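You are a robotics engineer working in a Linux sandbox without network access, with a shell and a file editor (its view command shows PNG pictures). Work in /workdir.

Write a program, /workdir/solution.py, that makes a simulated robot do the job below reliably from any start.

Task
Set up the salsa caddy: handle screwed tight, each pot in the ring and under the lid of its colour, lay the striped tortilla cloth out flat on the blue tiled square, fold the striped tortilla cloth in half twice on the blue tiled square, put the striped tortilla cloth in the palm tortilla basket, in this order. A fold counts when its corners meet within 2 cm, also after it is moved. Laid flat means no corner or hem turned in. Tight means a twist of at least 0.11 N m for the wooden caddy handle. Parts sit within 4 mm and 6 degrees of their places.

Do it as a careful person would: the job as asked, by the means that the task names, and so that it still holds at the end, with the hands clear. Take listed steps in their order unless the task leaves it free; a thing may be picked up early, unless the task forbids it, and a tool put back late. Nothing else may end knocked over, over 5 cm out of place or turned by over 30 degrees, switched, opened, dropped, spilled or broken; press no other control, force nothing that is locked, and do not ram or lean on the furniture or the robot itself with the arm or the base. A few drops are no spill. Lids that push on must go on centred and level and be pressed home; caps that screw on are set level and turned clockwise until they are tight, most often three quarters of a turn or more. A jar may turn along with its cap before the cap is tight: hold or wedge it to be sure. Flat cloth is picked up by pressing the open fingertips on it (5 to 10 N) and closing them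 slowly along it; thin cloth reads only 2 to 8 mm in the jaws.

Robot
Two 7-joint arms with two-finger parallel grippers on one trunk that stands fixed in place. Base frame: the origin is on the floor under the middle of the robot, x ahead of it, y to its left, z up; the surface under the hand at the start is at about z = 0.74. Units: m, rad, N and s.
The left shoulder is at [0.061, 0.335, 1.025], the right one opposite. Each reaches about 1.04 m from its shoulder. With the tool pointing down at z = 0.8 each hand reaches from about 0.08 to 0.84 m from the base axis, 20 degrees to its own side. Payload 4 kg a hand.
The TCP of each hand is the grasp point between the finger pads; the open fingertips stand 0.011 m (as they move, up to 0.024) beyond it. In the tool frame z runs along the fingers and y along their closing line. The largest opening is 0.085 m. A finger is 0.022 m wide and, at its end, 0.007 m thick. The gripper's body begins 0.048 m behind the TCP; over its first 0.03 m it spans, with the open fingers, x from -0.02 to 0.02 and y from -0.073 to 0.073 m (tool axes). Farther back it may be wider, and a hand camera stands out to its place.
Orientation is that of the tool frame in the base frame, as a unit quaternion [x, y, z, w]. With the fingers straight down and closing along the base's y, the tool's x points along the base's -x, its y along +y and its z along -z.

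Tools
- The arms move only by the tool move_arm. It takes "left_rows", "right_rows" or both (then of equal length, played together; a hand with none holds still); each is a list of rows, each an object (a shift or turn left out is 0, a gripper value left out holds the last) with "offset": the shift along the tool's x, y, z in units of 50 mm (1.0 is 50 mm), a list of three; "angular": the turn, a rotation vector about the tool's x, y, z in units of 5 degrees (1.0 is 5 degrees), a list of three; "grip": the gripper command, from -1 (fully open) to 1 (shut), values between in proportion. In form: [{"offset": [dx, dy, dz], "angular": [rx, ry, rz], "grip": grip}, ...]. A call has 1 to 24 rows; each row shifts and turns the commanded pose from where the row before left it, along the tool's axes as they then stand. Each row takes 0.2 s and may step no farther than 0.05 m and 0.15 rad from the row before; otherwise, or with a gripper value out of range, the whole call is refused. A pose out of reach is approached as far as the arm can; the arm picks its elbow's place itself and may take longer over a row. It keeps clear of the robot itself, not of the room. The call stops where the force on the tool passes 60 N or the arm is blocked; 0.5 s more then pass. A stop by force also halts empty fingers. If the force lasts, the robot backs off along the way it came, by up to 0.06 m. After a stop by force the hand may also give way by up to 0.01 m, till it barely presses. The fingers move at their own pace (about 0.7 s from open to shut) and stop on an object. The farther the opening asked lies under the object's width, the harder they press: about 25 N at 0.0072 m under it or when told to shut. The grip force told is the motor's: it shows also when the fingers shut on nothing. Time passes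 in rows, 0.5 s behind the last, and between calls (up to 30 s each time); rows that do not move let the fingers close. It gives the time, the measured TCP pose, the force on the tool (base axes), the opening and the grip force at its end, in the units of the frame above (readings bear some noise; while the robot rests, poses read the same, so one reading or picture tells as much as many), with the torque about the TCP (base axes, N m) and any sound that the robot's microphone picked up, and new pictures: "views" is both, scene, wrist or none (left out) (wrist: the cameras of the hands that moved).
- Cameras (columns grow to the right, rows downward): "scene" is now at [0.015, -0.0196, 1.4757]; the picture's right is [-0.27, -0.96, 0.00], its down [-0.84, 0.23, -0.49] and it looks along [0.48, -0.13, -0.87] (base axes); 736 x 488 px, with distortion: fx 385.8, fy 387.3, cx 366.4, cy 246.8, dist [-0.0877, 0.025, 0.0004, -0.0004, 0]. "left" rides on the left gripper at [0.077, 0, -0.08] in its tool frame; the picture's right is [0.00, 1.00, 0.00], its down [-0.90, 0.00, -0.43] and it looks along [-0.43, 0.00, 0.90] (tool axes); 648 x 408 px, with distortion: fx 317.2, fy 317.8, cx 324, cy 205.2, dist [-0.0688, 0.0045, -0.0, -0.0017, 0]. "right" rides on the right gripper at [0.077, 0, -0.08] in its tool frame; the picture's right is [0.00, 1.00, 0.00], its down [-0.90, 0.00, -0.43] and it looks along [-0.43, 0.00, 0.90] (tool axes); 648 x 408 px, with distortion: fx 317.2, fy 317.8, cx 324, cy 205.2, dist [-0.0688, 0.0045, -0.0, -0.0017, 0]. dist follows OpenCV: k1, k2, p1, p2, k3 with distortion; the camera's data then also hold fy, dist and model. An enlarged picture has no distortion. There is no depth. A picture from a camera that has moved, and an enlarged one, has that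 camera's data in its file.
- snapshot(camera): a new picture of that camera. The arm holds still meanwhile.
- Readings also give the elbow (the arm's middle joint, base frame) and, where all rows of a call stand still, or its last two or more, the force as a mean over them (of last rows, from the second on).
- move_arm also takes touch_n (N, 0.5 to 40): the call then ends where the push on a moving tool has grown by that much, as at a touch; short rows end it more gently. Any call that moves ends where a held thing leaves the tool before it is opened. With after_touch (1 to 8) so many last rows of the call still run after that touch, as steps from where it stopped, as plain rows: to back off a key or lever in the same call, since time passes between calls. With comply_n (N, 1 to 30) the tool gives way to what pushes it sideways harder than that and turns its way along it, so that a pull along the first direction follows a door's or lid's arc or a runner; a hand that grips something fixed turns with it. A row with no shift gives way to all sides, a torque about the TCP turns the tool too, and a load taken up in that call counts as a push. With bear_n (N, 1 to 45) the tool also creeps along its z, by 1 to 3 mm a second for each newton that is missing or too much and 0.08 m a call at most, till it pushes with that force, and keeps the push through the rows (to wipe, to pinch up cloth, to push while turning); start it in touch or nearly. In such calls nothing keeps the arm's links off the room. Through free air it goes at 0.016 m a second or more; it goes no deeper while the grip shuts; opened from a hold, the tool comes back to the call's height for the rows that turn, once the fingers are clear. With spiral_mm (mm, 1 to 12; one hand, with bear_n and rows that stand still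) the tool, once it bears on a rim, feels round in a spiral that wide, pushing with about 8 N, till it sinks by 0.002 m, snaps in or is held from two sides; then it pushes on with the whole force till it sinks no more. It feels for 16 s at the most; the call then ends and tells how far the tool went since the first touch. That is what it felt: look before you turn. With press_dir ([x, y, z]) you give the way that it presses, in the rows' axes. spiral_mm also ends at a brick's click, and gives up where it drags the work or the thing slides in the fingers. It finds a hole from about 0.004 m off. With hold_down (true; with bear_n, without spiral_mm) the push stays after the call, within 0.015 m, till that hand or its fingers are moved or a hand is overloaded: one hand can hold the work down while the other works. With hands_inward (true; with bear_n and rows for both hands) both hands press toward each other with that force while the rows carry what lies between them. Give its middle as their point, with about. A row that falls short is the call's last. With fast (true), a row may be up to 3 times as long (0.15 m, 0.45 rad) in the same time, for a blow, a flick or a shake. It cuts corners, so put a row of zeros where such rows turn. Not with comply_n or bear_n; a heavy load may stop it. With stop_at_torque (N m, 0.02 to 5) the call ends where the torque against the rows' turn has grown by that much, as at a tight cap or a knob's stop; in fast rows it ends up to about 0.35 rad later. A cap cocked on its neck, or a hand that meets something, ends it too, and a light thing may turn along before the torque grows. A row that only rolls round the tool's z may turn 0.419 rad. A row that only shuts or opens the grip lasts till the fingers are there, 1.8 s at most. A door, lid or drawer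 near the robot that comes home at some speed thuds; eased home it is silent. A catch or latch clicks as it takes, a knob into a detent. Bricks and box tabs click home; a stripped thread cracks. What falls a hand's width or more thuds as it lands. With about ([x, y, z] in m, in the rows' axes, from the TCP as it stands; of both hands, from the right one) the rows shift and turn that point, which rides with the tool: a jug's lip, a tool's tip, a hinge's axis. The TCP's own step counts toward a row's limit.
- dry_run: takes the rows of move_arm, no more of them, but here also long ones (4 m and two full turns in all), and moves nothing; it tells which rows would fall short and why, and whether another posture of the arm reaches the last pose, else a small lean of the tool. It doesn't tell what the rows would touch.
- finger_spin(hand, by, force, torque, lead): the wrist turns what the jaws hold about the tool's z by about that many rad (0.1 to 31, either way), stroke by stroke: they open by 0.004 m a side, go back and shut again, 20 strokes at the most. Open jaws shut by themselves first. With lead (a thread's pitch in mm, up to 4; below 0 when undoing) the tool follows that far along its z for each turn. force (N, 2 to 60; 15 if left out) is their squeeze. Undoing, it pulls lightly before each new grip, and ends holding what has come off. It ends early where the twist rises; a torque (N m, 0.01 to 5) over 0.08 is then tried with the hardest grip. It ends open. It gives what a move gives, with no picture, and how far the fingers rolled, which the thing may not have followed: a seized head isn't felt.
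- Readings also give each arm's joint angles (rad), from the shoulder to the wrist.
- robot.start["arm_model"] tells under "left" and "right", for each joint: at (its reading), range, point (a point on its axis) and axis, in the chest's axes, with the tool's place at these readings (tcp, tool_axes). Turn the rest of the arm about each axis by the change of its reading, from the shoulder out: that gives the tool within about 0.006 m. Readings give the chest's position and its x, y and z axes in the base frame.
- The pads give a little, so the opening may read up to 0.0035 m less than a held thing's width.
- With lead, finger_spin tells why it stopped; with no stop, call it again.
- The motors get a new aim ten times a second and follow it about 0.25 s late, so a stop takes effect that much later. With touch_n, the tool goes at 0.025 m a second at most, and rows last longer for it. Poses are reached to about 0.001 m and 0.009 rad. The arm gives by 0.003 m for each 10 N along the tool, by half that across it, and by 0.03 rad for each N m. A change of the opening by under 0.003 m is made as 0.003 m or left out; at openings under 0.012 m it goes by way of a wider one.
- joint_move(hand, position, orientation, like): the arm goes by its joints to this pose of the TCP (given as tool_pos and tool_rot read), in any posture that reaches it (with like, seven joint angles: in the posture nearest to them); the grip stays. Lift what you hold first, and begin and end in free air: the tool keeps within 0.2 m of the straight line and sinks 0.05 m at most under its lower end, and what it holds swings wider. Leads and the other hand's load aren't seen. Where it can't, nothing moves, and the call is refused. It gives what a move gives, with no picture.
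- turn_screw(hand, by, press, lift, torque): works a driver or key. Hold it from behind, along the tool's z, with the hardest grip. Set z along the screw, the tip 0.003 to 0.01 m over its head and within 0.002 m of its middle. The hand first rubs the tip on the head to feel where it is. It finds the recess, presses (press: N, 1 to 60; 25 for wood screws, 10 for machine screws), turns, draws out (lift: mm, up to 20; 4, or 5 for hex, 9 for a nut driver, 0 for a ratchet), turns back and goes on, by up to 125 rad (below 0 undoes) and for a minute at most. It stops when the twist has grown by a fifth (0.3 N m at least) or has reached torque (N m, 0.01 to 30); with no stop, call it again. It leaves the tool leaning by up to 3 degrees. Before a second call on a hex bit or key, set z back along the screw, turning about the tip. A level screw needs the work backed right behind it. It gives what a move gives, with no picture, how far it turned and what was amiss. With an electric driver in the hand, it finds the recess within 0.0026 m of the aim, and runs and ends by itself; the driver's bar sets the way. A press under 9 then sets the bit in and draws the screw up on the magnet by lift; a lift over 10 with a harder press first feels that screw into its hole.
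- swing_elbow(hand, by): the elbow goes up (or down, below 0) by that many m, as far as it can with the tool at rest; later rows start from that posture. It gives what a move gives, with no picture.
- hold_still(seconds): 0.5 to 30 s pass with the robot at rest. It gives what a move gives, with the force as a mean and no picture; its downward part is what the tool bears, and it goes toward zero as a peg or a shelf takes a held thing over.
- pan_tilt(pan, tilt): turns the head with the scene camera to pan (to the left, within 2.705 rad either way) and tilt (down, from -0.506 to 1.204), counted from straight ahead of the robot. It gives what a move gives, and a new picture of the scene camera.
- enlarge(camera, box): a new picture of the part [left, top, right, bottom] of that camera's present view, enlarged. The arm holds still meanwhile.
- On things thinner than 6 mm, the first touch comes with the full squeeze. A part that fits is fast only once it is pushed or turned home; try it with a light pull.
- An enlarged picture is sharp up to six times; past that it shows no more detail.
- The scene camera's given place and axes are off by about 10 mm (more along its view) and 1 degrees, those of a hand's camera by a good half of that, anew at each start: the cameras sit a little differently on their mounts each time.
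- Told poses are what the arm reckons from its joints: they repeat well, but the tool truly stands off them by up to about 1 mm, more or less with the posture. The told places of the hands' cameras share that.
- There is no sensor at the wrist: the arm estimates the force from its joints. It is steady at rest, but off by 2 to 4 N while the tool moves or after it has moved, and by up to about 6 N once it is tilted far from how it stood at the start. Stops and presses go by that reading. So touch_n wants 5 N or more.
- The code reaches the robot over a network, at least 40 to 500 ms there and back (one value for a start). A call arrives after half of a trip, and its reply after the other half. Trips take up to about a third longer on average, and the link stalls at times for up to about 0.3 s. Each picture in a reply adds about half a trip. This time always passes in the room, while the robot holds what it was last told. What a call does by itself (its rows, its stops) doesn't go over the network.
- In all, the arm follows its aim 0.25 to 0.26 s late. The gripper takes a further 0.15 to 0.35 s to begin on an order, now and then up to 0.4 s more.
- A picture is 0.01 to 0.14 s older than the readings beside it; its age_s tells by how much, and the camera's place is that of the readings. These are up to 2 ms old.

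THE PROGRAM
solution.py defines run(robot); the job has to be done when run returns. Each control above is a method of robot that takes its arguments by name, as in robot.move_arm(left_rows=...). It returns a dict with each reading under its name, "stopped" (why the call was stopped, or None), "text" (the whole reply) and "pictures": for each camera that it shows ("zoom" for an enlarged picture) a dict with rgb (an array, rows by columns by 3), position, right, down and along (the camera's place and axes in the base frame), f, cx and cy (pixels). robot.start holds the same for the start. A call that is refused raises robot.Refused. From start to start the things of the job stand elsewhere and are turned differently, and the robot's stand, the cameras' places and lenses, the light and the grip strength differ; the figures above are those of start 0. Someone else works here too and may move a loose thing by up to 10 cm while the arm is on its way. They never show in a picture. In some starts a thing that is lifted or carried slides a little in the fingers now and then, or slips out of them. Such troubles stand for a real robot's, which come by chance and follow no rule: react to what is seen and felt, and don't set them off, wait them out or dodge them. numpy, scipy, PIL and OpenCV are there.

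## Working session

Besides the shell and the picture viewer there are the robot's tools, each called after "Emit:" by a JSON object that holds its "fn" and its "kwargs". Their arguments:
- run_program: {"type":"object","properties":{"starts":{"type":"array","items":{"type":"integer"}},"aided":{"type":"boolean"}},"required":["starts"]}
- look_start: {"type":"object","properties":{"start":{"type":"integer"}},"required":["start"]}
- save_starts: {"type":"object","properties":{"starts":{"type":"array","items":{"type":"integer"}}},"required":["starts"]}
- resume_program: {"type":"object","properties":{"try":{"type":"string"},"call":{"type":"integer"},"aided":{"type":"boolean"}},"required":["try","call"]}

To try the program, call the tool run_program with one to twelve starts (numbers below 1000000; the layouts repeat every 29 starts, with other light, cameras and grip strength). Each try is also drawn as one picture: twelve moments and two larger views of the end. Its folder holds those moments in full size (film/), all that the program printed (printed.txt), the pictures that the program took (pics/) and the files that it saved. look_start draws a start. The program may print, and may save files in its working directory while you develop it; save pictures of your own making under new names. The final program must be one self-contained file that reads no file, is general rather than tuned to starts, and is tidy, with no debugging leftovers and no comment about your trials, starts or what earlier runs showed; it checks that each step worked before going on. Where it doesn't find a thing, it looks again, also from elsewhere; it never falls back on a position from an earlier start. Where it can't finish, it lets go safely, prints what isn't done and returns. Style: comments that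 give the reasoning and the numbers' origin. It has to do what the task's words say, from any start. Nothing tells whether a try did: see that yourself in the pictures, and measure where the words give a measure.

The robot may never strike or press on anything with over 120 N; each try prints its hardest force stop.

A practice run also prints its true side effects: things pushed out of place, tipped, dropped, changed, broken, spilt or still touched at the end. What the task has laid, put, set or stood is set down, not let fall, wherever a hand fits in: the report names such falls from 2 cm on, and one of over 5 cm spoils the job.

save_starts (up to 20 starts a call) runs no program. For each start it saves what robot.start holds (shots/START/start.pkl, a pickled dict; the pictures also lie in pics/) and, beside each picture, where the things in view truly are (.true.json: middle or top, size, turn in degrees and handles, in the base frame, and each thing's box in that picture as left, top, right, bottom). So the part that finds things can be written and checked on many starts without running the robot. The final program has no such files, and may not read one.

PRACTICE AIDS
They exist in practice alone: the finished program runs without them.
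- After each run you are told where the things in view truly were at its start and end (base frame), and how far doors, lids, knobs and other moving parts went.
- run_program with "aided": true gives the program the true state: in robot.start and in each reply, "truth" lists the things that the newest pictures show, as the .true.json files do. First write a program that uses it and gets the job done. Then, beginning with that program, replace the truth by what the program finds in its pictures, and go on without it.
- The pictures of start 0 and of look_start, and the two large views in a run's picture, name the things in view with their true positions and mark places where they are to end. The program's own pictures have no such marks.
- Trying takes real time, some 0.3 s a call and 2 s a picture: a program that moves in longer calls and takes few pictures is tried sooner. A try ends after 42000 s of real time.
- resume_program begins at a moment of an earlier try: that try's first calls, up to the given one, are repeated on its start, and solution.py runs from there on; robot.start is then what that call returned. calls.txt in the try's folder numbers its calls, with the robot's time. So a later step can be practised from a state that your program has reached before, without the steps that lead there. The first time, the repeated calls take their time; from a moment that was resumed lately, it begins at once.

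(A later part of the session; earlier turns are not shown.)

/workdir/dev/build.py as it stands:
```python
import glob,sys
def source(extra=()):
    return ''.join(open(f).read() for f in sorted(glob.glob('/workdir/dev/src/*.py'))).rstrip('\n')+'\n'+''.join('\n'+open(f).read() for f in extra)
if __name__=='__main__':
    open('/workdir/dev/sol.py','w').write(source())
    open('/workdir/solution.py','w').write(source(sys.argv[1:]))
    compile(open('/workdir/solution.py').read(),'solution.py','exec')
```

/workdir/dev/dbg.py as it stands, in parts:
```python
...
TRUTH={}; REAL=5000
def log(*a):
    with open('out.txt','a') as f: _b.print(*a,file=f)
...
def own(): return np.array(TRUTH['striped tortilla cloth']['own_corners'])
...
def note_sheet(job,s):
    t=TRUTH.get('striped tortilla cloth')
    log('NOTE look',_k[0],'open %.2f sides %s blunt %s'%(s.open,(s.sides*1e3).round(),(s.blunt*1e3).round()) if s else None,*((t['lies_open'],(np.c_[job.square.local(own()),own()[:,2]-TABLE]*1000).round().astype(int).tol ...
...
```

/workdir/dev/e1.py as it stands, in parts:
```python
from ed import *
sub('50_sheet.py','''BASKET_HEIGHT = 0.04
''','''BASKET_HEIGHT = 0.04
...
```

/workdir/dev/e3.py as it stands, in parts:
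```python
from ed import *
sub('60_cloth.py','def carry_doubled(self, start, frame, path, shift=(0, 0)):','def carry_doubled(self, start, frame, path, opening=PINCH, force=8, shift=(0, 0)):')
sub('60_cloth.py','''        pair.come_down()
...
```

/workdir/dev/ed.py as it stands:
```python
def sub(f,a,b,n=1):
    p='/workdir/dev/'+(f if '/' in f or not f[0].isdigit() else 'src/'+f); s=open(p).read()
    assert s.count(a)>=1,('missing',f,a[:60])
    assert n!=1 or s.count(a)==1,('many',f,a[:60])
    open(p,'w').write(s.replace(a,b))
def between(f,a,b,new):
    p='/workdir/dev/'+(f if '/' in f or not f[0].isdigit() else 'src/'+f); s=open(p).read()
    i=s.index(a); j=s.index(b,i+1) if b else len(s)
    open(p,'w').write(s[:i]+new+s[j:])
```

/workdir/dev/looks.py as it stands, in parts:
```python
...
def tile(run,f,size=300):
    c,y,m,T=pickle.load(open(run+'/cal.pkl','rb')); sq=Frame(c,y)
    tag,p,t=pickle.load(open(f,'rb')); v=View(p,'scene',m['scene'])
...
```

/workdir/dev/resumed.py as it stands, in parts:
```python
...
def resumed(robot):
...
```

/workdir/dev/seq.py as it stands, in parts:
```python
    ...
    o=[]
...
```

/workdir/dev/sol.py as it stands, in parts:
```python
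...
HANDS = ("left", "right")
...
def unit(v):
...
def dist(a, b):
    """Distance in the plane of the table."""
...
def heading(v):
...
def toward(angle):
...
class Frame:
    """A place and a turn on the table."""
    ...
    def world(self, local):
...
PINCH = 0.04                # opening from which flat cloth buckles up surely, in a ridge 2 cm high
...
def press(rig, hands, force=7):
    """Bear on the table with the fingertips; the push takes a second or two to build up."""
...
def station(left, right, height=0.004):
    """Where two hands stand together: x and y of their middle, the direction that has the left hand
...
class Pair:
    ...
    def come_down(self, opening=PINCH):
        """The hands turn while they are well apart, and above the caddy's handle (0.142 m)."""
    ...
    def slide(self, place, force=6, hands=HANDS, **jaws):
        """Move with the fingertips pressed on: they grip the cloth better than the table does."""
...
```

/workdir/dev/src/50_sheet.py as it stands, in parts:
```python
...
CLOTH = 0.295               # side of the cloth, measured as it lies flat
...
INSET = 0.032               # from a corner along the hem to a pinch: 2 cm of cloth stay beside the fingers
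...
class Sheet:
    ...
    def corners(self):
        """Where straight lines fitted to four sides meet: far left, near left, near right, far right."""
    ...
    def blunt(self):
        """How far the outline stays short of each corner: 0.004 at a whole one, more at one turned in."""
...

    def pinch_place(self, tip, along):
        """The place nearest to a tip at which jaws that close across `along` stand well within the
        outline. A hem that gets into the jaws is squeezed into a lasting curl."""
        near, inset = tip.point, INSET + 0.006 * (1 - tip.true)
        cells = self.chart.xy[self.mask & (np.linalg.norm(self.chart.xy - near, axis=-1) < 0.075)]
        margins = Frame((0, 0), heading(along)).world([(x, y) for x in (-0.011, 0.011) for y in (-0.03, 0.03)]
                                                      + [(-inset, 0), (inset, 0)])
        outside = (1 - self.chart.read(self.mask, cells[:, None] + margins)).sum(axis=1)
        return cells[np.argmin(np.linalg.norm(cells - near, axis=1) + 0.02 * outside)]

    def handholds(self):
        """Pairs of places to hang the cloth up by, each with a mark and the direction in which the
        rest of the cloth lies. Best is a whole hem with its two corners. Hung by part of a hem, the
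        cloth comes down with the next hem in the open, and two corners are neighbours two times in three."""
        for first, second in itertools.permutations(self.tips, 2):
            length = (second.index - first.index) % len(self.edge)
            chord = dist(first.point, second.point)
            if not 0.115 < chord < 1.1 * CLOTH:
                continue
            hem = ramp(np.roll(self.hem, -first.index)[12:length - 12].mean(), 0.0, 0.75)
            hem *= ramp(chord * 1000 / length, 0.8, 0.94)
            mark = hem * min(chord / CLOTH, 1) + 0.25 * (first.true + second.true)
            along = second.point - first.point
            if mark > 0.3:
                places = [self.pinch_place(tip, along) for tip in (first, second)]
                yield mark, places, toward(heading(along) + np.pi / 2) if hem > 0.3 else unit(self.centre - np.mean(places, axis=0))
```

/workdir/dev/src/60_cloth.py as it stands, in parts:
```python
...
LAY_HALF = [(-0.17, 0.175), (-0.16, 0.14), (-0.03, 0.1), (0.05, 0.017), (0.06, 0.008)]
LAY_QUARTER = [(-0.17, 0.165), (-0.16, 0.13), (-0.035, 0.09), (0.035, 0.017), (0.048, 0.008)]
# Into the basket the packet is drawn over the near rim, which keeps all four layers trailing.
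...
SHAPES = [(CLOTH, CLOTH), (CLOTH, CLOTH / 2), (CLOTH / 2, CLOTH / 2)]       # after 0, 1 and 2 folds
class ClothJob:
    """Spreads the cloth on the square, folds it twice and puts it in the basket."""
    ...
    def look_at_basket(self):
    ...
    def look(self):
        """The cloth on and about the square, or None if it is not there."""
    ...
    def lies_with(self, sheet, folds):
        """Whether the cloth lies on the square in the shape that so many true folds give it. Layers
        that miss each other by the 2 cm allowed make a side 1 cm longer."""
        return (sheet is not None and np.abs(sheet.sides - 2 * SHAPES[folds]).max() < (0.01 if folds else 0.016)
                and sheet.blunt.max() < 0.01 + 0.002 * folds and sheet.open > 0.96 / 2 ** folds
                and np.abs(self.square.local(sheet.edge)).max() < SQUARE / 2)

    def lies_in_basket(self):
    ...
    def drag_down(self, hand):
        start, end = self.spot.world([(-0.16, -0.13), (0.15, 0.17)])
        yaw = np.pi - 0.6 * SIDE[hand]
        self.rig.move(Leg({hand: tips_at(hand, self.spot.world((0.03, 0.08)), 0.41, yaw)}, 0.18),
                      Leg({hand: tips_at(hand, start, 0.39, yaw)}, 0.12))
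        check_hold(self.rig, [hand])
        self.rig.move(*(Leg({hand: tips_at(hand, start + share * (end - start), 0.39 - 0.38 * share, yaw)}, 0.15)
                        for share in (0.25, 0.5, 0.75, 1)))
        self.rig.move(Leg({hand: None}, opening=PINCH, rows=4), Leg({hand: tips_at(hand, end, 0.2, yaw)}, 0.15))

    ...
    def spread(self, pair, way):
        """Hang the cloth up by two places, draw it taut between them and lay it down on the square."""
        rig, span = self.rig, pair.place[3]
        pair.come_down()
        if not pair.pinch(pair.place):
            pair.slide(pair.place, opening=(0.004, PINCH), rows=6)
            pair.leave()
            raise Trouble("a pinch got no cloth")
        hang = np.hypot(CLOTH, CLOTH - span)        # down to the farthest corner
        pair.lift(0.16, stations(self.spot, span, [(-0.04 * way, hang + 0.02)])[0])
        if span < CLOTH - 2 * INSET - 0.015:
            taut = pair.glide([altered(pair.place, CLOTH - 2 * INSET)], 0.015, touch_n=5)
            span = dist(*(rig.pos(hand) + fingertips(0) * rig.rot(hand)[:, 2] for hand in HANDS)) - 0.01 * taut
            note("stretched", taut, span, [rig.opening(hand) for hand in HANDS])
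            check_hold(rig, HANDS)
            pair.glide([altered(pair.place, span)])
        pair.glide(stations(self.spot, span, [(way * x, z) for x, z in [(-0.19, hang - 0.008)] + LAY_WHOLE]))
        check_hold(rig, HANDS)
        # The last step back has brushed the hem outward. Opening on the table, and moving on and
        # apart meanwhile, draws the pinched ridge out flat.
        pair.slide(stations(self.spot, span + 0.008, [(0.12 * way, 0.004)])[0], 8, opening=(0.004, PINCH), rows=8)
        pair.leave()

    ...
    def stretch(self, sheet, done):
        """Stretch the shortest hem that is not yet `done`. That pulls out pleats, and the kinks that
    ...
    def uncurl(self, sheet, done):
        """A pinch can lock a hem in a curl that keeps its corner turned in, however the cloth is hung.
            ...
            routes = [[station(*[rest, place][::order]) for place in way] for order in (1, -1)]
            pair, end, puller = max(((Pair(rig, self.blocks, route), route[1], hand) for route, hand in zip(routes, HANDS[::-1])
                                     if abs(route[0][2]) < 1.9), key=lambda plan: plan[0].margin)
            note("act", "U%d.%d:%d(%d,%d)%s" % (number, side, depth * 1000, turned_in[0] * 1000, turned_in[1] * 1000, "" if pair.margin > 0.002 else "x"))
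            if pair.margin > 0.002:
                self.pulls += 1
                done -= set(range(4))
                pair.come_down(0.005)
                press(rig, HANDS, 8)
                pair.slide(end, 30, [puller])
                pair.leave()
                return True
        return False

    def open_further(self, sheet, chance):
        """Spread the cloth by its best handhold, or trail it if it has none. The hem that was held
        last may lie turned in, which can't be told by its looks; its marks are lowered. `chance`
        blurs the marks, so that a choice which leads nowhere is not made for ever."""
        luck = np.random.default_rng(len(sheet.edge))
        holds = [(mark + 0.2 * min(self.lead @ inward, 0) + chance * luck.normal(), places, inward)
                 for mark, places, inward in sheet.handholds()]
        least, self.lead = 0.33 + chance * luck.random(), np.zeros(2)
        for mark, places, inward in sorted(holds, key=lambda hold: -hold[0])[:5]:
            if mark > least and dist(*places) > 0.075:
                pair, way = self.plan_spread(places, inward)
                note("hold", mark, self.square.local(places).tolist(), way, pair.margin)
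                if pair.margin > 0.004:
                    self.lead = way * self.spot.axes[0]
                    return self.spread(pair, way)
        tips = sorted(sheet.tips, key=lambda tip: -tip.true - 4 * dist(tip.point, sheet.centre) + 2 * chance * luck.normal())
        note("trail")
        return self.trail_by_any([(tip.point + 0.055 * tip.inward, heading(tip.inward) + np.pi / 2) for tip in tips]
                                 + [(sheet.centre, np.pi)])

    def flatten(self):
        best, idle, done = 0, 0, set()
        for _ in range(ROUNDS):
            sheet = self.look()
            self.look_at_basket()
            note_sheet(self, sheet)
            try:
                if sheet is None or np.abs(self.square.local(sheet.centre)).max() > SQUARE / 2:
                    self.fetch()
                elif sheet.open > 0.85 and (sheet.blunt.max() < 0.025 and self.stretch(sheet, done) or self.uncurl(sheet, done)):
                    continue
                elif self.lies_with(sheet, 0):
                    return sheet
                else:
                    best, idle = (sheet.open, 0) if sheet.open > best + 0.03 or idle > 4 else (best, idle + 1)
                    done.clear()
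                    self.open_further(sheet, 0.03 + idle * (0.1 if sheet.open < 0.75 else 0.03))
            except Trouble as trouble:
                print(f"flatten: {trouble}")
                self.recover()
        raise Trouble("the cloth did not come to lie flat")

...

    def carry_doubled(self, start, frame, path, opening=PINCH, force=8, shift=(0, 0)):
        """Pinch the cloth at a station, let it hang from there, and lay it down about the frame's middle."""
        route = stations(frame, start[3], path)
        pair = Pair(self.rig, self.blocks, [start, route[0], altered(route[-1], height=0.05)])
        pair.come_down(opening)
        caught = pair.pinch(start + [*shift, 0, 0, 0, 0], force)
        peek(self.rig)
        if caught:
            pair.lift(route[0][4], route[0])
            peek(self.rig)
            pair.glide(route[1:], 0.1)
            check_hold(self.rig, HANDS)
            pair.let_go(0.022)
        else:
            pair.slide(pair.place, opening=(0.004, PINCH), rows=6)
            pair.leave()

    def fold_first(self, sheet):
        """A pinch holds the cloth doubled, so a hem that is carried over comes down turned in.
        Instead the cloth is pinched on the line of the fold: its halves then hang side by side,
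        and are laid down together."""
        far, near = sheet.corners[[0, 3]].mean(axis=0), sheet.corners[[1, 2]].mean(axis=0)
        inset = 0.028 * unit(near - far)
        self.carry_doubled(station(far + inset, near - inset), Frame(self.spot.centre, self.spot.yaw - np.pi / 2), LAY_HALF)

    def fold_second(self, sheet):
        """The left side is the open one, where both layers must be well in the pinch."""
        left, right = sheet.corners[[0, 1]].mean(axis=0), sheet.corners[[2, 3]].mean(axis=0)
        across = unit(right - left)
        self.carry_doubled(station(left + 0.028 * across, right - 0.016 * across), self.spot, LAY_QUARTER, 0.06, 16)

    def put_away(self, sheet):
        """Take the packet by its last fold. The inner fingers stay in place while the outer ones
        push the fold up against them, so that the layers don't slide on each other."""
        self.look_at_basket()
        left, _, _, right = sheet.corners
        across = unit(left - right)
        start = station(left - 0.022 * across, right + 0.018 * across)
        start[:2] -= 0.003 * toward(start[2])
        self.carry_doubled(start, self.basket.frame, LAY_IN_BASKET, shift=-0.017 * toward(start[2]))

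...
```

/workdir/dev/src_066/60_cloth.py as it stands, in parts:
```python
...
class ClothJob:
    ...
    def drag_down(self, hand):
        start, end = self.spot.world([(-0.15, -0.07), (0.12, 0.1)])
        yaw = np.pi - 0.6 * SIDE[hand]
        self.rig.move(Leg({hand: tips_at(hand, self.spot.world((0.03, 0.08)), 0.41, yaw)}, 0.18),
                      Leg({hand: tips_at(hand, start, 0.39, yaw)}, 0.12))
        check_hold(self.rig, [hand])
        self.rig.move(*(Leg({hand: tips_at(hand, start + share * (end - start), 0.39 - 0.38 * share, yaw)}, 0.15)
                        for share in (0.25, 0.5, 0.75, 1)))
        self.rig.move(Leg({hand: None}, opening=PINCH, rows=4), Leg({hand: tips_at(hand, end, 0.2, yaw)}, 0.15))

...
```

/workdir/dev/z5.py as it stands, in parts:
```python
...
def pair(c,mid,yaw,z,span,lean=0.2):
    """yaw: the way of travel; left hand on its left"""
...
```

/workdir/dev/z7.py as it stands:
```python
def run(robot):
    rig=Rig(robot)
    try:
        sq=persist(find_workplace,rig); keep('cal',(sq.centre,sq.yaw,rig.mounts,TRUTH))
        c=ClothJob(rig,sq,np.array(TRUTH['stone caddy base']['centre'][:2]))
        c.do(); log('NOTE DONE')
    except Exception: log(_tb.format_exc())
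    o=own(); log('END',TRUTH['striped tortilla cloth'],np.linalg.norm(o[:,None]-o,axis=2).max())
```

```bash
cd /workdir/dev; cp -r src src_077; cat > /tmp/e.py <<'EOF'
import sys; sys.path.insert(0,'/workdir/dev')
from ed import *
f='60_cloth.py'
sub(f,"[(-0.16, -0.13), (0.15, 0.17)]","[(-0.15, -0.07), (0.12, 0.1)]")
sub(f,"LAY_QUARTER = [(-0.17, 0.165), (-0.16, 0.13), (-0.035, 0.09), (0.035, 0.017), (0.048, 0.008)]",
      "LAY_QUARTER = [(-0.205, 0.175), (-0.2, 0.14), (-0.12, 0.105), (-0.035, 0.03, 0.3), (0.04, 0.012, 0.4)]")
between(f,"        far, near = sheet.corners[[0, 3]]","    def put_away",'''        far, near = sheet.corners[[0, 3]].mean(axis=0), sheet.corners[[1, 2]].mean(axis=0)
        line = Frame(near, heading(far - near))
        # The upper layer comes down a few millimetres long, and creeps at the second fold: aim off for both.
        start = station(*line.world([(dist(far, near) - 0.024, 0.006), (0.024, 0.001)]))
        self.carry_doubled(start, Frame(self.spot.centre, self.spot.yaw - np.pi / 2), LAY_HALF)

    def fold_second(self, sheet):
        """The left side is the open one. The lower layer gets into the pinch there only if that is
        far in, and pressed hard. The upper half comes down 9 mm long, so the pinch is 4.5 mm nearer."""
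        left, right = sheet.corners[[0, 1]].mean(axis=0), sheet.corners[[2, 3]].mean(axis=0)
        line = Frame(right, heading(left - right))
        start = station(*line.world([(dist(left, right) - 0.04, 0.0045), (0.016, 0.0045)]))
        self.carry_doubled(start, self.spot, LAY_QUARTER, 16)

''')
sub(f,"def carry_doubled(self, start, frame, path, opening=PINCH, force=8, shift=(0, 0)):","def carry_doubled(self, start, frame, path, force=8, shift=(0, 0)):")
sub(f,"pair.come_down(opening)\n        caught","pair.come_down()\n        caught")
between(f,'''        return (sheet is not None and np.abs(sheet.sides''','''                and sheet.blunt''','''        sides = np.tile(SHAPES[folds], 2)
        return (sheet is not None and np.all(np.abs(sheet.sides - sides) < np.where(sides < CLOTH, 0.01, 0.016))
''')
sub(f,"press(rig, HANDS, 8)\n                pair.slide(end, 30, [puller])","press(rig, HANDS, min(8 + 4 * self.pulls, 20))\n                pair.slide(end, 40, [puller])")
sub(f,"least, self.lead = 0.33 + chance * luck.random(), np.zeros(2)","least, self.lead = 3 * chance * luck.random(), np.zeros(2)")
sub(f,"def open_further(self, sheet, chance):","def open_further(self, sheet, idle):")
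sub(f,"""its marks are lowered. `chance`
        blurs the marks, so that a choice which leads nowhere is not made for ever.\"\"\"
        luck = np.random.default_rng(len(sheet.edge))
""","""its marks are lowered. The more
        rounds have been `idle`, the more chance has a say, so that a vain choice is not made for ever.\"\"\"
        luck = np.random.default_rng(len(sheet.edge))
        chance = 0.03 + idle * (0.06 if sheet.open < 0.75 else 0.03)
        inset = INSET - min(0.008, 0.004 * idle) * (sheet.open < 0.6)       # farther out, a pinch takes fewer layers
""")
sub(f,"in sheet.handholds()]","in sheet.handholds(inset)]")
sub(f,"key=lambda hold: -hold[0])[:5]:","key=lambda hold: -hold[0])[:8]:")
sub(f,"self.open_further(sheet, 0.03 + idle * (0.1 if sheet.open < 0.75 else 0.03))","self.open_further(sheet, idle)")
sub(f,"elif sheet.open > 0.85 and (sheet.blunt.max() < 0.025 and self.stretch(sheet, done) or self.uncurl(sheet, done)):\n                    continue",
 "elif sheet.open > 0.78 and sheet.blunt.max() < 0.025 and self.stretch(sheet, done):\n                    continue\n                elif sheet.open > 0.85 and self.uncurl(sheet, done):\n                    continue")
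f='50_sheet.py'
sub(f,"def pinch_place(self, tip, along):","def pinch_place(self, tip, along, inset):")
sub(f,"near, inset = tip.point, INSET + 0.006 * (1 - tip.true)","near, inset = tip.point, inset + 0.006 * (1 - tip.true)")
sub(f,"def handholds(self):","def handholds(self, inset):")
between(f,"            mark = hem * min","",'''            mark = max(hem, 0.3) * min(chord / CLOTH, 1) + 0.25 * (first.true + second.true)
            along = second.point - first.point
            if hem > 0.3 or first.index < second.index:
                places = [self.pinch_place(tip, along, inset) for tip in (first, second)]
                yield mark, places, toward(heading(along) + np.pi / 2) if hem > 0.3 else unit(self.centre - np.mean(places, axis=0))


''')
EOF
python3 /tmp/e.py; cat full.py; echo "PEEK=True; REAL=4300" > pe.py; python3 build.py dbg.py pe.py; cat mock.py | head -60; cat t_mock.py
```

```text
_run=run; _fw=find_workplace
def find_workplace(rig):
    sq=_fw(rig); keep('cal',(sq.centre,sq.yaw,rig.mounts,TRUTH)); return sq
_cj=ClothJob.__init__
def _dcj(self,*a):
    log('NOTE act CADDY@%d'%self_clock(a[0]))
    for n in ['stone caddy base',*NAME.values()]:
        if n in TRUTH: log('CEND',n,TRUTH[n]['centre'],TRUTH[n]['tilt'],TRUTH[n]['foot_top_z'])
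    _cj(self,*a)
def self_clock(rig): return rig.state['clock']
ClothJob.__init__=_dcj
class Enough(Exception): pass
_lk=ClothJob.look; LIMIT=22
def _dlk(self):
    if _k[0]>=LIMIT: raise Enough()
    return _lk(self)
ClothJob.look=_dlk; ROUNDS=30
def run(robot):
    try: _run(robot); log('NOTE DONE')
    except Exception: log(_tb.format_exc())
    if TRUTH: o=own(); log('NOTE act END %.0f'%(1e3*np.linalg.norm(o[:,None]-o,axis=2).max()))
"""Kinematics-free mock robot for catching slips in the code: replays one picture."""
import sys,pickle,numpy as np
from scipy.spatial.transform import Rotation as R
class Mock:
    class Refused(Exception): pass
    def __init__(s,run,looks):
        s.cal=pickle.load(open(run+'/cal.pkl','rb')); s.looks=[pickle.load(open(f'{run}/look{k:02d}.pkl','rb')) for k in looks]; s.i=0
        s.st={'clock':0,'stopped':None,'text':'','pictures':{'scene':s.looks[0][1]}}
        for h,y in (('left',.4),('right',-.4)):
            s.st.update({h+'_tool_pos':[.46,y,1.05],h+'_tool_rot':R.from_matrix(np.diag([1.,-1,-1])).as_quat(),h+'_ft_force':[0,0,0],h+'_moment':[0,0,0],h+'_opening':.085,h+'_finger_force':0,h+'_joint angles':[0]*7,h+'_elbow':[0,0,0]})
        s.start=dict(s.st,truth=list(s.cal[3].values())); s.yaw={'left':np.pi,'right':np.pi}
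    def move_arm(s,**k):
        for h,sd in (('left',1),('right',-1)):
            p=np.array(s.st[h+'_tool_pos']); r=R.from_quat(s.st[h+'_tool_rot'])
            for row in k.get(h+'_rows',[]):
                assert np.linalg.norm(row['offset'])<=1.0 and np.linalg.norm(row['angular'])*np.radians(5)<=.15,row
                p=p+r.apply(row['offset'])*.05; d=R.from_rotvec(np.radians(5)*np.array(row['angular'])); s.yaw[h]+=r.apply(d.as_rotvec())[2]; r=r*d
                if 'grip' in row: s.st[h+'_opening']=max(.002,(1-row['grip'])/2*.085)
            q=-sd*(s.yaw[h]-np.pi-np.arctan2(p[1]-.33*sd,p[0]-.06))
            if abs(q)>3.05: print('Q7',h,q)
            s.st[h+'_tool_pos']=p.round(4).tolist(); s.st[h+'_tool_rot']=r.as_quat(); s.st[h+'_joint angles']=[0]*6+[round(float(q),2)]
        return dict(s.st)
    def enlarge(s,**k):
        if min(s.st['left_opening'],s.st['right_opening'])>.02: s.i+=1
        tag,p,t=s.looks[min(s.i,len(s.looks))-1]; return dict(s.st,pictures={'zoom':p},truth=[t])
    def snapshot(s,camera): return dict(s.st,pictures={camera:s.looks[0][1]})
import sys,os,time; sys.path.insert(0,'/workdir/dev'); import mock
os.makedirs('/tmp/m',exist_ok=True); os.chdir('/tmp/m'); open('out.txt','w').close()
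exec(open('/workdir/solution.py').read())
class M(mock.Mock):
    def pan_tilt(s,**k): return s.snapshot('scene')
    def enlarge(s,**k):
        if sys._getframe(4).f_code.co_name=='look': s.i+=1
        tag,p,t=s.looks[min(s.i,len(s.looks))-1]; return dict(s.st,pictures={'zoom':p},truth=[t])
    def joint_move(s,hand,position,orientation,like): s.st[hand+'_tool_pos']=position; s.st[hand+'_tool_rot']=orientation; s.yaw[hand]=np.pi; s.st[hand+'_joint angles']=like; return dict(s.st)
m=M('/workdir/runs/'+sys.argv[1],eval(sys.argv[2]))
B=m.cal[3]['palm tortilla basket']
find_basket=lambda v,n:Block(Frame(B['centre'],wrap(np.radians(B['yaw']),np.pi/2)),.21,.025,.04,True)
def find_workplace(rig): rig.mounts=m.cal[2]; return Frame(*m.cal[:2])
t=time.time(); run(m); _b.print(time.time()-t)
_b.print(''.join(l[:200].rstrip()+'\n' for l in open('out.txt') if not l.startswith('  #')))
```

```bash
cd /workdir/dev; grep -h "'bear_n': 30" ../runs/07[0-3]*/out.txt | cut -c1-200 | head -30; ls ../runs | tail -50 | tr '\n' ' '
```

```text
  #10 move_arm t=877.5 real=31 {'bear_n': 30} r[4] p=[0.4224, -0.0272, 0.7654] F=[-6.4, -4.2, 29.6] Mz=0.1 o=0.0056 g=0.5 q7=-2.203 e=[0.2719, -0.133, 1.3301]  
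  #11 move_arm t=879.0 real=39 {'bear_n': 30} r[4] p=[0.4225, -0.0272, 0.7653] F=[-6.4, -4.3, 29.9] Mz=0.1 o=0.0056 g=1.4 q7=-2.203 e=[0.2719, -0.133, 1.3301]  
  #13 move_arm t=880.9 real=49 {'bear_n': 30} r[5] p=[0.4226, -0.0407, 0.7656] F=[0.0, 13.6, 28.6] Mz=0.04 o=0.0056 g=0.1 q7=-2.159 e=[0.273, -0.1438, 1.3358]  
  #15 move_arm t=883.2 real=61 {'bear_n': 30} r[7] p=[0.4196, -0.0789, 0.7654] F=[0.9, 13.5, 29.6] Mz=0.17 o=0.0056 g=0.0 q7=-2.108 e=[0.2759, -0.16, 1.3438]  
  #17 move_arm t=885.2 real=68 {'bear_n': 30} r[5] p=[0.4162, -0.1079, 0.7654] F=[1.4, 8.9, 28.4] Mz=-0.01 o=0.0053 g=0.2 q7=-2.065 e=[0.2782, -0.175, 1.3491]  
  #201 move_arm t=451.0 real=2127 {'bear_n': 30} l[4] p=[0.2872, -0.0347, 0.7653] F=[-2.8, 5.3, 29.9] Mz=-0.07 o=0.0048 g=0.2 q7=-2.724 e=[0.2169, 0.1081, 1.346]  
  #202 move_arm t=452.4 real=2136 {'bear_n': 30} l[4] p=[0.2872, -0.0347, 0.7653] F=[-2.9, 5.3, 29.8] Mz=-0.06 o=0.0048 g=0.1 q7=-2.724 e=[0.2169, 0.1081, 1.346]  
  #203 move_arm t=455.0 real=2157 {'bear_n': 30} l[10] p=[0.2887, 0.0195, 0.7653] F=[1.8, -24.2, 28.4] Mz=0.08 o=0.0053 g=0.0 q7=-2.635 e=[0.222, 0.1401, 1.3641]  
  #213 move_arm t=475.1 real=2202 {'bear_n': 30} r[4] p=[0.4341, -0.2102, 0.765] F=[-1.6, 5.4, 29.9] Mz=-0.03 o=0.0036 g=0.0 q7=-0.59 e=[0.311, -0.2579, 1.3542]  
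  #214 move_arm t=476.5 real=2213 {'bear_n': 30} r[4] p=[0.4341, -0.2104, 0.765] F=[-2.1, 4.8, 30.6] Mz=0.0 o=0.0036 g=0.0 q7=-0.585 e=[0.3121, -0.26, 1.355]  
  #215 move_arm t=479.7 real=2281 {'bear_n': 30} r[13] p=[0.5316, -0.2384, 0.765] F=[-9.9, 2.4, 27.5] Mz=-0.14 o=0.0048 g=0.0 q7=-0.497 e=[0.338, -0.269, 1.3349]  
  #177 move_arm t=431.4 real=2351 {'bear_n': 30} r[4] p=[0.5866, 0.1595, 0.7647] F=[-3.7, -5.2, 26.7] Mz=-0.01 o=0.0055 g=0.1 q7=-0.574 e=[0.3739, -0.0659, 1.12]  
  #178 move_arm t=432.9 real=2363 {'bear_n': 30} r[4] p=[0.5866, 0.1596, 0.7647] F=[-4.7, -5.6, 30.0] Mz=-0.04 o=0.0059 g=0.1 q7=-0.586 e=[0.377, -0.069, 1.118]  
  #179 move_arm t=436.0 real=2387 {'bear_n': 30} r[12] p=[0.676, 0.1645, 0.766] F=[-3.8, -4.2, 23.1] Mz=0.0 o=0.007 g=1.5 q7=-0.637 e=[0.3771, -0.0662, 1.1091]  
  #189 move_arm t=456.4 real=2435 {'bear_n': 30} r[4] p=[0.4892, 0.0173, 0.7649] F=[-5.3, -6.7, 30.0] Mz=0.14 o=0.0047 g=0.0 q7=-2.423 e=[0.3169, -0.1299, 1.2921]  
  #190 move_arm t=457.8 real=2442 {'bear_n': 30} r[4] p=[0.4893, 0.0173, 0.7649] F=[-5.3, -6.6, 30.1] Mz=0.13 o=0.0047 g=0.1 q7=-2.421 e=[0.317, -0.13, 1.291]  
  #191 move_arm t=461.1 real=2464 {'bear_n': 30} r[13] p=[0.4835, -0.0583, 0.7646] F=[2.8, 23.3, 31.5] Mz=-0.05 o=0.0066 g=1.3 q7=-2.255 e=[0.3191, -0.1831, 1.3221]  
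  #242 move_arm t=589.9 real=3221 {'bear_n': 30} r[4] p=[0.579, 0.1577, 0.7647] F=[-2.4, -4.5, 26.4] Mz=-0.08 o=0.0051 g=0.0 q7=-0.593 e=[0.3679, -0.0701, 1.144]  
  #243 move_arm t=591.3 real=3232 {'bear_n': 30} r[4] p=[0.5788, 0.1584, 0.7649] F=[-3.6, -5.6, 30.4] Mz=-0.1 o=0.0047 g=0.0 q7=-0.593 e=[0.3678, -0.069, 1.1429]  
  #244 move_arm t=594.9 real=3261 {'bear_n': 30} r[12] p=[0.6735, 0.1656, 0.7664] F=[-5.8, -2.6, 25.7] Mz=0.0 o=0.0055 g=0.2 q7=-0.618 e=[0.3728, -0.0629, 1.1111]  
  #81 move_arm t=171.4 real=600 {'bear_n': 30} r[4] p=[0.521, -0.1295, 0.7648] F=[-8.0, -2.1, 30.4] Mz=-0.15 o=0.0044 g=0.2 q7=-0.49 e=[0.3389, -0.2128, 1.3171]  
  #82 move_arm t=172.9 real=608 {'bear_n': 30} r[4] p=[0.5209, -0.1295, 0.7648] F=[-6.8, -2.0, 28.5] Mz=-0.14 o=0.0044 g=0.1 q7=-0.49 e=[0.3389, -0.2128, 1.3171]  
  #83 move_arm t=175.5 real=627 {'bear_n': 30} r[10] p=[0.5664, -0.1345, 0.7656] F=[-14.7, 0.7, 29.4] Mz=-0.04 o=0.0064 g=2.7 q7=-0.562 e=[0.3221, -0.189, 1.3221]  
  #159 move_arm t=374.1 real=1548 {'bear_n': 30} l[4] p=[0.5449, -0.002, 0.7653] F=[-4.7, 2.8, 30.5] Mz=-0.13 o=0.0044 g=0.9 q7=-1.744 e=[0.3212, 0.1109, 1.272]  
  #160 move_arm t=375.7 real=1563 {'bear_n': 30} l[4] p=[0.5449, -0.002, 0.7654] F=[-4.3, 2.4, 29.1] Mz=-0.13 o=0.0044 g=0.8 q7=-1.744 e=[0.32, 0.1111, 1.272]  
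  #161 move_arm t=378.2 real=1585 {'bear_n': 30} l[9] p=[0.5544, 0.0572, 0.7651] F=[-1.7, -7.4, 30.3] Mz=-0.11 o=0.0041 g=0.0 q7=-1.662 e=[0.3279, 0.135, 1.284]  
057_start76 058_start76 059_start76 060_start76 061_start76 062_start76 063_start76 064_start76 065_start76 066_start100 066_start106 066_start108 066_start110 066_start87 066_start88 066_start90 066_start91 066_start93 066_start97 066_start98 066_start99 067_start98 068_start98 069_start98 070_start98 071_start98 072_start116 072_start117 072_start118 072_start119 072_start120 072_start121 072_start122 072_start123 072_start124 072_start125 072_start126 072_start127 073_start130 073_start132 073_start133 073_start140 073_start159 073_start161 073_start162 073_start169 074_start132 075_start130 076_start132 077_start130 
```

```bash
cd /workdir/dev; python3 build.py dbg.py z7.py; python3 seq.py '073*'; python3 t_mock.py 073_start132 'range(1,12)' | tail -60
```

```text
073_start130 | 1:0.02 | 2:0.32 H0.8- sT114 | 3:0.58 H1.4+ sT215 | 4:0.96 S1:20 | 5:0.97 | 6:0.49 | 7:0.26 | 8:0.25 | 9:0.26 | 10:0.26
073_start132 | 1:- | 2:0.40 H0.8- sT101 | 3:0.49 H1.5+ | 4:0.97 S2:16 | 5:0.99 S0:14 | 6:1.00 | 7:0.50 | 8:0.27
073_start133 | 1:- | 2:0.39 H0.4+ sT140 | 3:0.42 H0.5+ sT188 | 4:0.44 H0.4+ sT187 | 5:0.46 H1.0+ sT208 | 6:0.46 H1.1+ sT188 | 7:0.51 H1.0+ sT179 | 8:0.43 H0.8+ sT194 | 9:0.53 H1.3+ [TimeoutError]
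073_start140 | 1:- | 2:0.38 H0.4- sT158 | 3:0.61 H1.0+ sT193 | 4:0.85 H1.3+ sT207 | 5:0.87 S0:65 | 6:0.94 S3:16 | 7:0.94 H1.5+ | 8:0.97 | 9:0.50 | 10:0.27 | 11:0.26 | 12:0.26 | 13:0.26
073_start159 | 1:0.02 | 2:0.35 H0.6- sT193 | 3:0.32 H0.7+ sT157 | 4:0.35 H0.8- sT210 | 5:0.34 H1.0+ sT194 | 6:0.44 H1.4- | 7:0.45 H1.4- | 8:0.45 H1.5- | 9:0.45 H1.3- | 10:0.39 T [TimeoutError]
073_start161 | 1:- | 2:0.24 T | 3:0.45 H0.9- sT143 | 4:0.78 H1.4+ sF228 | 5:0.98 S1:24 | 6:0.98 | 7:0.50
073_start162 | 1:- | 2:0.40 H0.9+ sT166 | 3:0.47 H0.5- | 4:0.17 T [a pose was out of reach] | 5:0.33 H1.0+ H0.7+ T | 6:0.36 T | 7:0.22 H1.0- sT205 | 8:0.23 T [a pose was out of reach] | 9:0.36 H0.7- H0.6- H0.6- sT196 | 10:0.18 T | 11:0.28 T [TimeoutError]
073_start169 | 1:- | 2:0.42 H0.8+ sT104 | 3:0.64 H1.4+ sF226 | 4:0.67 H1.2+ | 5:0.70 H1.3+ sT160 | 6:0.82 H1.4+ | 7:0.71 H1.2+ sT182 | 8:0.91 S3:35 | 9:0.95 S1:27 | 10:0.98 | 11:0.51 [TimeoutError]Traceback (most recent call last):
  File "/workdir/dev/t_mock.py", line 10, in <module>
    m=M('/workdir/runs/'+sys.argv[1],eval(sys.argv[2]))
  File "/workdir/dev/mock.py", line 7, in __init__
    s.cal=pickle.load(open(run+'/cal.pkl','rb')); s.looks=[pickle.load(open(f'{run}/look{k:02d}.pkl','rb')) for k in looks]; s.i=0
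                                                                       ~~~~^^^^^^^^^^^^^^^^^^^^^^^^^^^^^^^
FileNotFoundError: [Errno 2] No such file or directory: '/workdir/runs/073_start132/look09.pkl'
```

```bash
cd /workdir/dev; python3 - <<'EOF'
from ed import *
sub('60_cloth.py',"pair.slide(end, 40, [puller])","pair.slide(end, 36, [puller])")
EOF
python3 build.py dbg.py z7.py; python3 t_mock.py 073_start132 'list(range(1,9))+[1]' | tail -70;  python3 t_mock.py 073_start162 'list(range(1,12))' | grep -v "pinch\|basket\|lifted" | head -50
```

```text
6.0995471477508545
NOTE board [(array([-0.0846, -0.2743]), array([0.0564, 0.0633]))] 0.0018
NOTE look 1 None 0.2 [[315, 362, 10], [249, 418, 2], [200, 398, 31], [258, 362, 39]]
NOTE pinch [0.002] [0]
NOTE look 2 open 0.40 sides [223. 153. 228. 226.] blunt [62.  1. 24.  5.] 0.41 [[193, 38, 1], [-27, 87, 1], [169, 165, 35], [188, 107, 2]]
NOTE hold 0.7586 [[0.0659999981989272, 0.1789999970123622], [0.013499994805160235, 0.09800000549943845]] -1.0 0.0061
NOTE pair [ 0.5047  0.2189 -0.5761  0.0965  0.004   0.    ] (0, 0) 0.0061
NOTE pinch [0.002, 0.002] [0, 0]
NOTE lifted [0.002, 0.002]
NOTE stretched False 0.231 [0.002, 0.002]
NOTE look 3 open 0.49 sides [230. 191. 293. 173.] blunt [32. 14. 21.  9.] 0.49 [[139, -34, 1], [-148, -78, 1], [-10, 84, 15], [147, 84, 9]]
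NOTE hold 1.4807 [[-0.11550000320272162, -0.049000000972363233], [0.09899999473944973, -0.013000001110777112]] 1.0 0.0147
NOTE pair [ 0.4565  0.0495 -1.4055  0.2175  0.004   0.    ] (0, 3.141592653589793) 0.0147
NOTE pinch [0.002, 0.002] [0, 0]
NOTE lifted [0.002, 0.002]
NOTE look 4 open 0.97 sides [294. 286. 289. 287.] blunt [6. 9. 4. 8.] 0.95 [[143, 142, 8], [140, -146, 1], [-143, -138, 11], [-136, 150, 9]]
NOTE act S2:16
NOTE pair [ 0.4631 -0.0486  1.534   0.2912  0.004   0.    ] (0, 3.141592653589793) 0.0079
NOTE look 5 open 0.99 sides [290. 293. 294. 289.] blunt [5. 6. 4. 3.] 0.98 [[142, 141, 8], [148, -148, 1], [-148, -148, 6], [-138, 146, 9]]
NOTE act S0:14
NOTE pair [0.4668 0.2119 1.5514 0.2915 0.004  0.    ] (0, 3.141592653589793) 0.0147
NOTE look 6 open 1.00 sides [296. 294. 290. 294.] blunt [2. 5. 4. 3.] 0.98 [[151, 149, 4], [147, -147, 1], [-146, -146, 6], [-143, 149, 8]]
NOTE pair [ 0.4646  0.085  -1.5584  0.245   0.004   0.    ] (0, 0) 0.0149
NOTE pinch [0.002, 0.002] [0, 0]
NOTE lifted [0.002, 0.002]
NOTE look 7 open 0.50 sides [297. 145. 297. 146.] blunt [1. 7. 4. 2.] 0.49 [[151, 74, 5], [149, 72, 2], [-149, 67, 1], [-144, 72, 9]]
NOTE pair [0.4612 0.0698 0.0182 0.0893 0.004  0.    ] (0, 0) 0.0124
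NOTE pinch [0.002, 0.002] [0, 0]
NOTE lifted [0.002, 0.002]
NOTE look 8 open 0.27 sides [162. 156. 152. 142.] blunt [ 5. 16.  4.  9.] 0.26 [[-39, 89, 3], [-78, 54, 1], [-67, 79, 1], [-65, 76, 9]]
Traceback (most recent call last):
  File "<string>", line 1889, in run
  File "<string>", line 1759, in do
Trouble: the corners do not meet after fold 2

END {'name': 'striped tortilla cloth', 'centre': [0.468, 0.085, 0.746], 'corners': [[0.398, 0.16, 0.741], [0.394, 0.012, 0.75], [0.535, 0.012, 0.747], [0.528, 0.154, 0.742]], 'top_z': 0.77, 'own_corne

17.513277292251587
NOTE board [(array([-0.0855, -0.2752]), array([0.075 , 0.0642]))] 0.0375
NOTE look 1 None 0.2 [[330, 398, 3], [238, 431, 1], [122, 349, 1], [262, 365, 34]]
NOTE look 2 open 0.40 sides [390.  94. 139. 272.] blunt [115.   0.   3.   3.] 0.44 [[153, 70, 1], [-109, 69, 10], [138, 73, 2], [179, 128, 38]]
NOTE hold 0.8487 [[-0.02400000962944155, 0.07249999930350248], [0.13049999898564887, 0.06799999863733434]] 1.0 0.0128
NOTE pair [ 0.4683 -0.0508 -1.6016  0.1546  0.004   0.    ] (0, 3.141592653589793) 0.0128
NOTE stretched False 0.231 [0.002, 0.002]
NOTE look 3 open 0.47 sides [268. 263. 145. 296.] blunt [10. 31.  1. 27.] 0.51 [[132, 133, 1], [119, -152, 6], [112, 103, 4], [-80, 155, 1]]
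NOTE hold 0.8071 [[0.11550000030537003, -0.038500000864402834], [-0.055500006116744646, 0.11899999994794276]] -1.0 0.0147
NOTE pair [ 0.445  -0.0807  0.8248  0.2325  0.004   0.    ] (3.141592653589793, 0) 0.0147
NOTE look 4 open 0.17 sides [ 96. 256.  62. 363.] blunt [40.  1. 26.  2.] 0.41 [[52, -36, 1], [-46, -173, 16], [-37, -17, 10], [-121, 158, 26]]
NOTE hold 0.4785 [[-0.055499994693884024, -0.15999998517484465], [-0.0869999869414727, 0.06499999895662899]] 1.0 0.0075
NOTE pair [ 0.3436 -0.1683  0.1375  0.2272  0.004   0.    ] (0, 0) 0.0075
NOTE look 5 open 0.33 sides [280. 125. 179. 169.] blunt [ 6.  1.  1. 48.] 0.37 [[126, 105, 7], [-84, 29, 16], [184, 65, 21], [131, 237, 1]]
NOTE hold 0.6312 [[0.01799998886672242, 0.050000002338958946], [0.14099997463900713, 0.1955000007914097]] -1.0 0.0146
NOTE pair [ 0.4946  0.0017 -0.7034  0.1905  0.004   0.    ] (0, 3.141592653589793) 0.0146
NOTE stretched False 0.231 [0.002, 0.002]
NOTE look 6 open 0.36 sides [300. 264. 421. 133.] blunt [ 54.   3. 162.   9.] 0.43 [[-74, -54, 12], [29, 78, 0], [155, 167, 1], [-22, 18, 5]]
NOTE hold 0.5397 [[0.043499994514708124, -0.03399999656829926], [0.16499998497261997, 0.16099999973114096]] 1.0 0.0139
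NOTE pair [ 0.5193 -0.0576 -0.5589  0.2298  0.004   0.    ] (0, 0) 0.0139
NOTE look 7 open 0.22 sides [186.  83. 171. 137.] blunt [28.  1.  4. 12.] 0.23 [[134, 79, 8], [56, 48, 17], [32, 114, 20], [118, 162, 10]]
NOTE hold 1.1475 [[0.06600000457003774, 0.07850000152329603], [0.16800001573118037, 0.1384999997172994]] 1.0 -0.013
NOTE hold 0.889 [[0.04349998994420544, 0.10099999908116726], [0.132000001953531, 0.18349999901310943]] -1.0 0.0093
NOTE pair [ 0.5029  0.0212 -0.8221  0.121   0.004   0.    ] (0, 3.141592653589793) 0.0093
NOTE stretched False 0.2309 [0.002, 0.002]
NOTE look 8 open 0.23 sides [181. 131. 117. 165.] blunt [5. 7. 1. 4.] 0.39 [[38, 63, 1], [-76, -125, 1], [10, -18, 1], [-107, 114, 31]]
NOTE hold 0.8336 [[-0.008999996825703854, 0.04550000264719994], [-0.11100000568156827, 0.09350000023750396]] 1.0 0.0124
NOTE pair [ 0.3551 -0.0513  1.1293  0.1127  0.004   0.    ] (3.141592653589793, 0) 0.0124
NOTE stretched False 0.2311 [0.002, 0.002]
NOTE look 9 open 0.36 sides [131. 326. 118. 218.] blunt [25. 45.  0. 18.] 0.41 [[179, 234, 1], [48, 74, 1], [-87, 14, 8], [12, 64, 23]]
NOTE hold 0.673 [[0.16050001925731683, 0.19100000305732526], [0.07200000534233256, 0.15500000177119425]] -1.0 -0.0163
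NOTE hold 0.6377 [[0.16049999901105055, 0.19250000063715333], [0.054000001509464705, 0.12650000015701784]] -1.0 -0.0046
NOTE hold 0.6133 [[0.16049999901105055, 0.19250000063715333], [-0.04200001231813077, 0.03949999879834109]] -1.0 0.0143
NOTE pair [ 0.4744 -0.005  -0.9254  0.2538  0.004   0.    ] (3.141592653589793, 3.141592653589793) 0.0143
NOTE look 10 open 0.18 sides [141. 200.  83. 223.] blunt [13. 13.  3. 19.] 0.39 [[-130, 162, 6], [49, -23, 1], [-122, -164, 3], [-51, -62, 1]]
NOTE hold 0.2967 [[-0.10349999931048157, -0.15399998708584467], [-0.023999999701528534, -0.0054999994954347846]] 1.0 0.0107
NOTE pair [ 0.3511 -0.2006 -0.4932  0.1684  0.004   0.    ] (0, 0) 0.0107
NOTE stretched False 0.231 [0.002, 0.002]
NOTE look 11 open 0.28 sides [157. 152. 174. 158.] blunt [30. 26.  6. 11.] 0.29 [[-7, 93, 10], [161, 208, 1], [104, 76, 1], [146, 164, 1]]
NOTE hold 0.5199 [[0.14399997558601377, 0.0560000025057281], [0.05850001078252877, 0.15949999863197992]] -1.0 0.014
NOTE pair [ 0.5164 -0.0133  0.6888  0.1342  0.004   0.    ] (0, 0) 0.014
NOTE stretched False 0.231 [0.002, 0.002]
NOTE look 12 open 0.28 sides [157. 152. 174. 158.] blunt [30. 26.  6. 11.] 0.29 [[-7, 93, 10], [161, 208, 1], [104, 76, 1], [146, 164, 1]]
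NOTE hold 0.5021 [[0.14399997558601377, 0.0560000025057281], [0.05850001078252877, 0.15949999863197992]] -1.0 0.014
NOTE pair [ 0.5164 -0.0133  0.6888  0.1342  0.004   0.    ] (0, 0) 0.014
NOTE stretched False 0.231 [0.002, 0.002]
NOTE look 13 open 0.28 sides [157. 152. 174. 158.] blunt [30. 26.  6. 11.] 0.29 [[-7, 93, 10], [161, 208, 1], [104, 76, 1], [146, 164, 1]]
NOTE hold 0.6311 [[0.14399997558601377, 0.0560000025057281], [0.05850001078252877, 0.15949999863197992]] -1.0 0.014
NOTE pair [ 0.5164 -0.0133  0.6888  0.1342  0.004   0.    ] (0, 0) 0.014
NOTE stretched False 0.231 [0.002, 0.002]
```

```bash
cd /workdir/dev; cat > v3.py <<'EOF'
PEEK=True
def run(robot):
    rig,sq=resumed(robot)
    try:
        c=ClothJob(rig,sq,np.array(TRUTH['stone caddy base']['centre'][:2]))
        s=c.look(); c.look_at_basket(); note_sheet(c,s)
        c.fold_second(s); s=c.look(); note_sheet(c,s); log('ST ok',c.lies_with(s,2))
        c.put_away(s); c.look(); log('ST in',c.lies_in_basket())
    except Exception: log(_tb.format_exc())
    o=own(); log('ST real %.0f'%(_time.time()-_t0),np.linalg.norm(o[:,None]-o,axis=2).max())
EOF
python3 build.py dbg.py resumed.py v3.py; cut -c1-300 resumed.py | head -1
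```

```text
CALS=[([0.4146588928613961, 0.030445779362523], 0.0007660050812391388, {'scene': [-0.005980289246319347, 0.00819171145813922, -0.008160136144971636, -0.007839271300279567, -0.00685829278732374, 0.0017817538521043177, 0.00011770557423978882, -4.140108413720146e-05, -2.78350065767355e-05], 'left': [0.
```

Emit:
{"fn": "resume_program", "kwargs": {"try": "073_start132", "call": 125, "aided": true}}

```text
start 132: the program ran to its end; ended at 344 s after 41 calls; force stops 0; side effects: none; picture: runs/078_start132/film.png
truly, at the start (base frame, m): stone caddy base middle [0.585, -0.22, 0.756], turned -90.0 degrees; red salsa pot middle [0.423, -0.136, 0.769], turned -94.0 degrees; red pot lid middle [0.322, -0.246, 0.763], turned -91.0 degrees; green salsa pot middle [0.402, -0.247, 0.769], turned -91.0 degrees; green pot lid middle [0.276, -0.321, 0.762], turned -172.0 degrees; white cream pot middle [0.401, -0.325, 0.769], turned -91.0 degrees; white pot lid middle [0.323, -0.168, 0.763], turned -91.0 degrees; wooden caddy handle middle [0.39, -0.403, 0.81], turned -91.0 degrees; striped tortilla cloth middle [0.668, 0.474, 0.757], its own corners [[0.78, 0.442, 0.75], [0.714, 0.498, 0.742], [0.665, 0.478, 0.771], [0.723, 0.442, 0.779]], 20% lying open; blue tiled square top [0.465, 0.08, 0.74], turned 90.0 degrees; tortilla basket top [0.393, 0.397, 0.745], turned -87.0 degrees; palm tortilla basket middle [0.393, 0.397, 0.76], turned -87.0 degrees; purple prep board middle [0.362, -0.283, 0.744], turned -91.0 degrees; caddy leaflet middle [0.835, 0.104, 0.873], turned -86.0 degrees
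truly, at the end (base frame, m): stone caddy base middle [0.585, -0.22, 0.756], turned -90.0 degrees; red salsa pot middle [0.423, -0.136, 0.769], turned -94.0 degrees; red pot lid middle [0.322, -0.246, 0.763], turned -91.0 degrees; green salsa pot middle [0.402, -0.247, 0.769], turned -91.0 degrees; green pot lid middle [0.276, -0.321, 0.762], turned -172.0 degrees; white cream pot middle [0.401, -0.325, 0.769], turned -91.0 degrees; white pot lid middle [0.323, -0.168, 0.763], turned -91.0 degrees; wooden caddy handle middle [0.39, -0.403, 0.81], turned -91.0 degrees; striped tortilla cloth middle [0.396, 0.398, 0.748], its own corners [[0.323, 0.463, 0.746], [0.323, 0.467, 0.747], [0.32, 0.463, 0.747], [0.326, 0.46, 0.756]], 26% lying open; blue tiled square top [0.465, 0.08, 0.74], turned 90.0 degrees; tortilla basket top [0.393, 0.397, 0.745], turned -87.0 degrees; palm tortilla basket middle [0.393, 0.397, 0.76], turned -87.0 degrees; purple prep board middle [0.362, -0.283, 0.744], turned -91.0 degrees
```

```bash
cd /workdir/dev; grep -v '^  #' ../runs/078*/out.txt | cut -c1-250
```

```text
NOTE board [(array([-0.105, -0.357]), array([0.079, 0.143]))] -0.0099
NOTE basket 0.2006 [0.3931 0.3945] 0.0698
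NOTE look 1 open 0.50 sides [297. 145. 297. 146.] blunt [1. 7. 4. 2.] 0.49 [[151, 74, 5], [149, 72, 2], [-149, 67, 1], [-144, 72, 9]]
NOTE pair [0.4612 0.0697 0.0189 0.0895 0.004  0.    ] (0, 0) 0.0126
NOTE pinch [0.0032, 0.0032] [9.0, 22.9]
PEEK [[130, 69, 5], [129, 68, 2], [-131, 67, 1], [-116, 72, 9]]
NOTE lifted [0.0027, 0.0023]
PEEK [[-188, 81, 35], [-187, 84, 39], [-190, 83, 39], [-219, 74, 39]]
NOTE look 2 open 0.26 sides [151. 149. 153. 147.] blunt [4. 2. 3. 5.] 0.25 [[-86, 85, 1], [-92, 81, 1], [-92, 87, 1], [-90, 81, 11]]
ST ok True
NOTE basket 0.201 [0.3931 0.3945] 0.0698
NOTE pair [ 0.5196  0.0893 -0.0139  0.1067  0.004   0.    ] (0, 0) 0.0142
NOTE pinch [0.0036, 0.0036] [19.8, 14.4]
PEEK [[-83, 88, 1], [-88, 83, 1], [-89, 89, 1], [-86, 84, 11]]
NOTE lifted [0.0032, 0.0036]
PEEK [[-186, 381, 59], [-187, 380, 62], [-188, 378, 61], [-209, 375, 70]]
NOTE look 4 open 0.28 sides [149. 160. 150. 159.] blunt [12. 10.  2.  5.] 0.26 [[-142, 382, 6], [-142, 386, 7], [-145, 382, 7], [-139, 379, 16]]
ST in True
ST real 365 0.011789826122551606
```

```bash
cd /workdir/dev; python3 build.py dbg.py full.py pe.py
```

```text
(no output)
```

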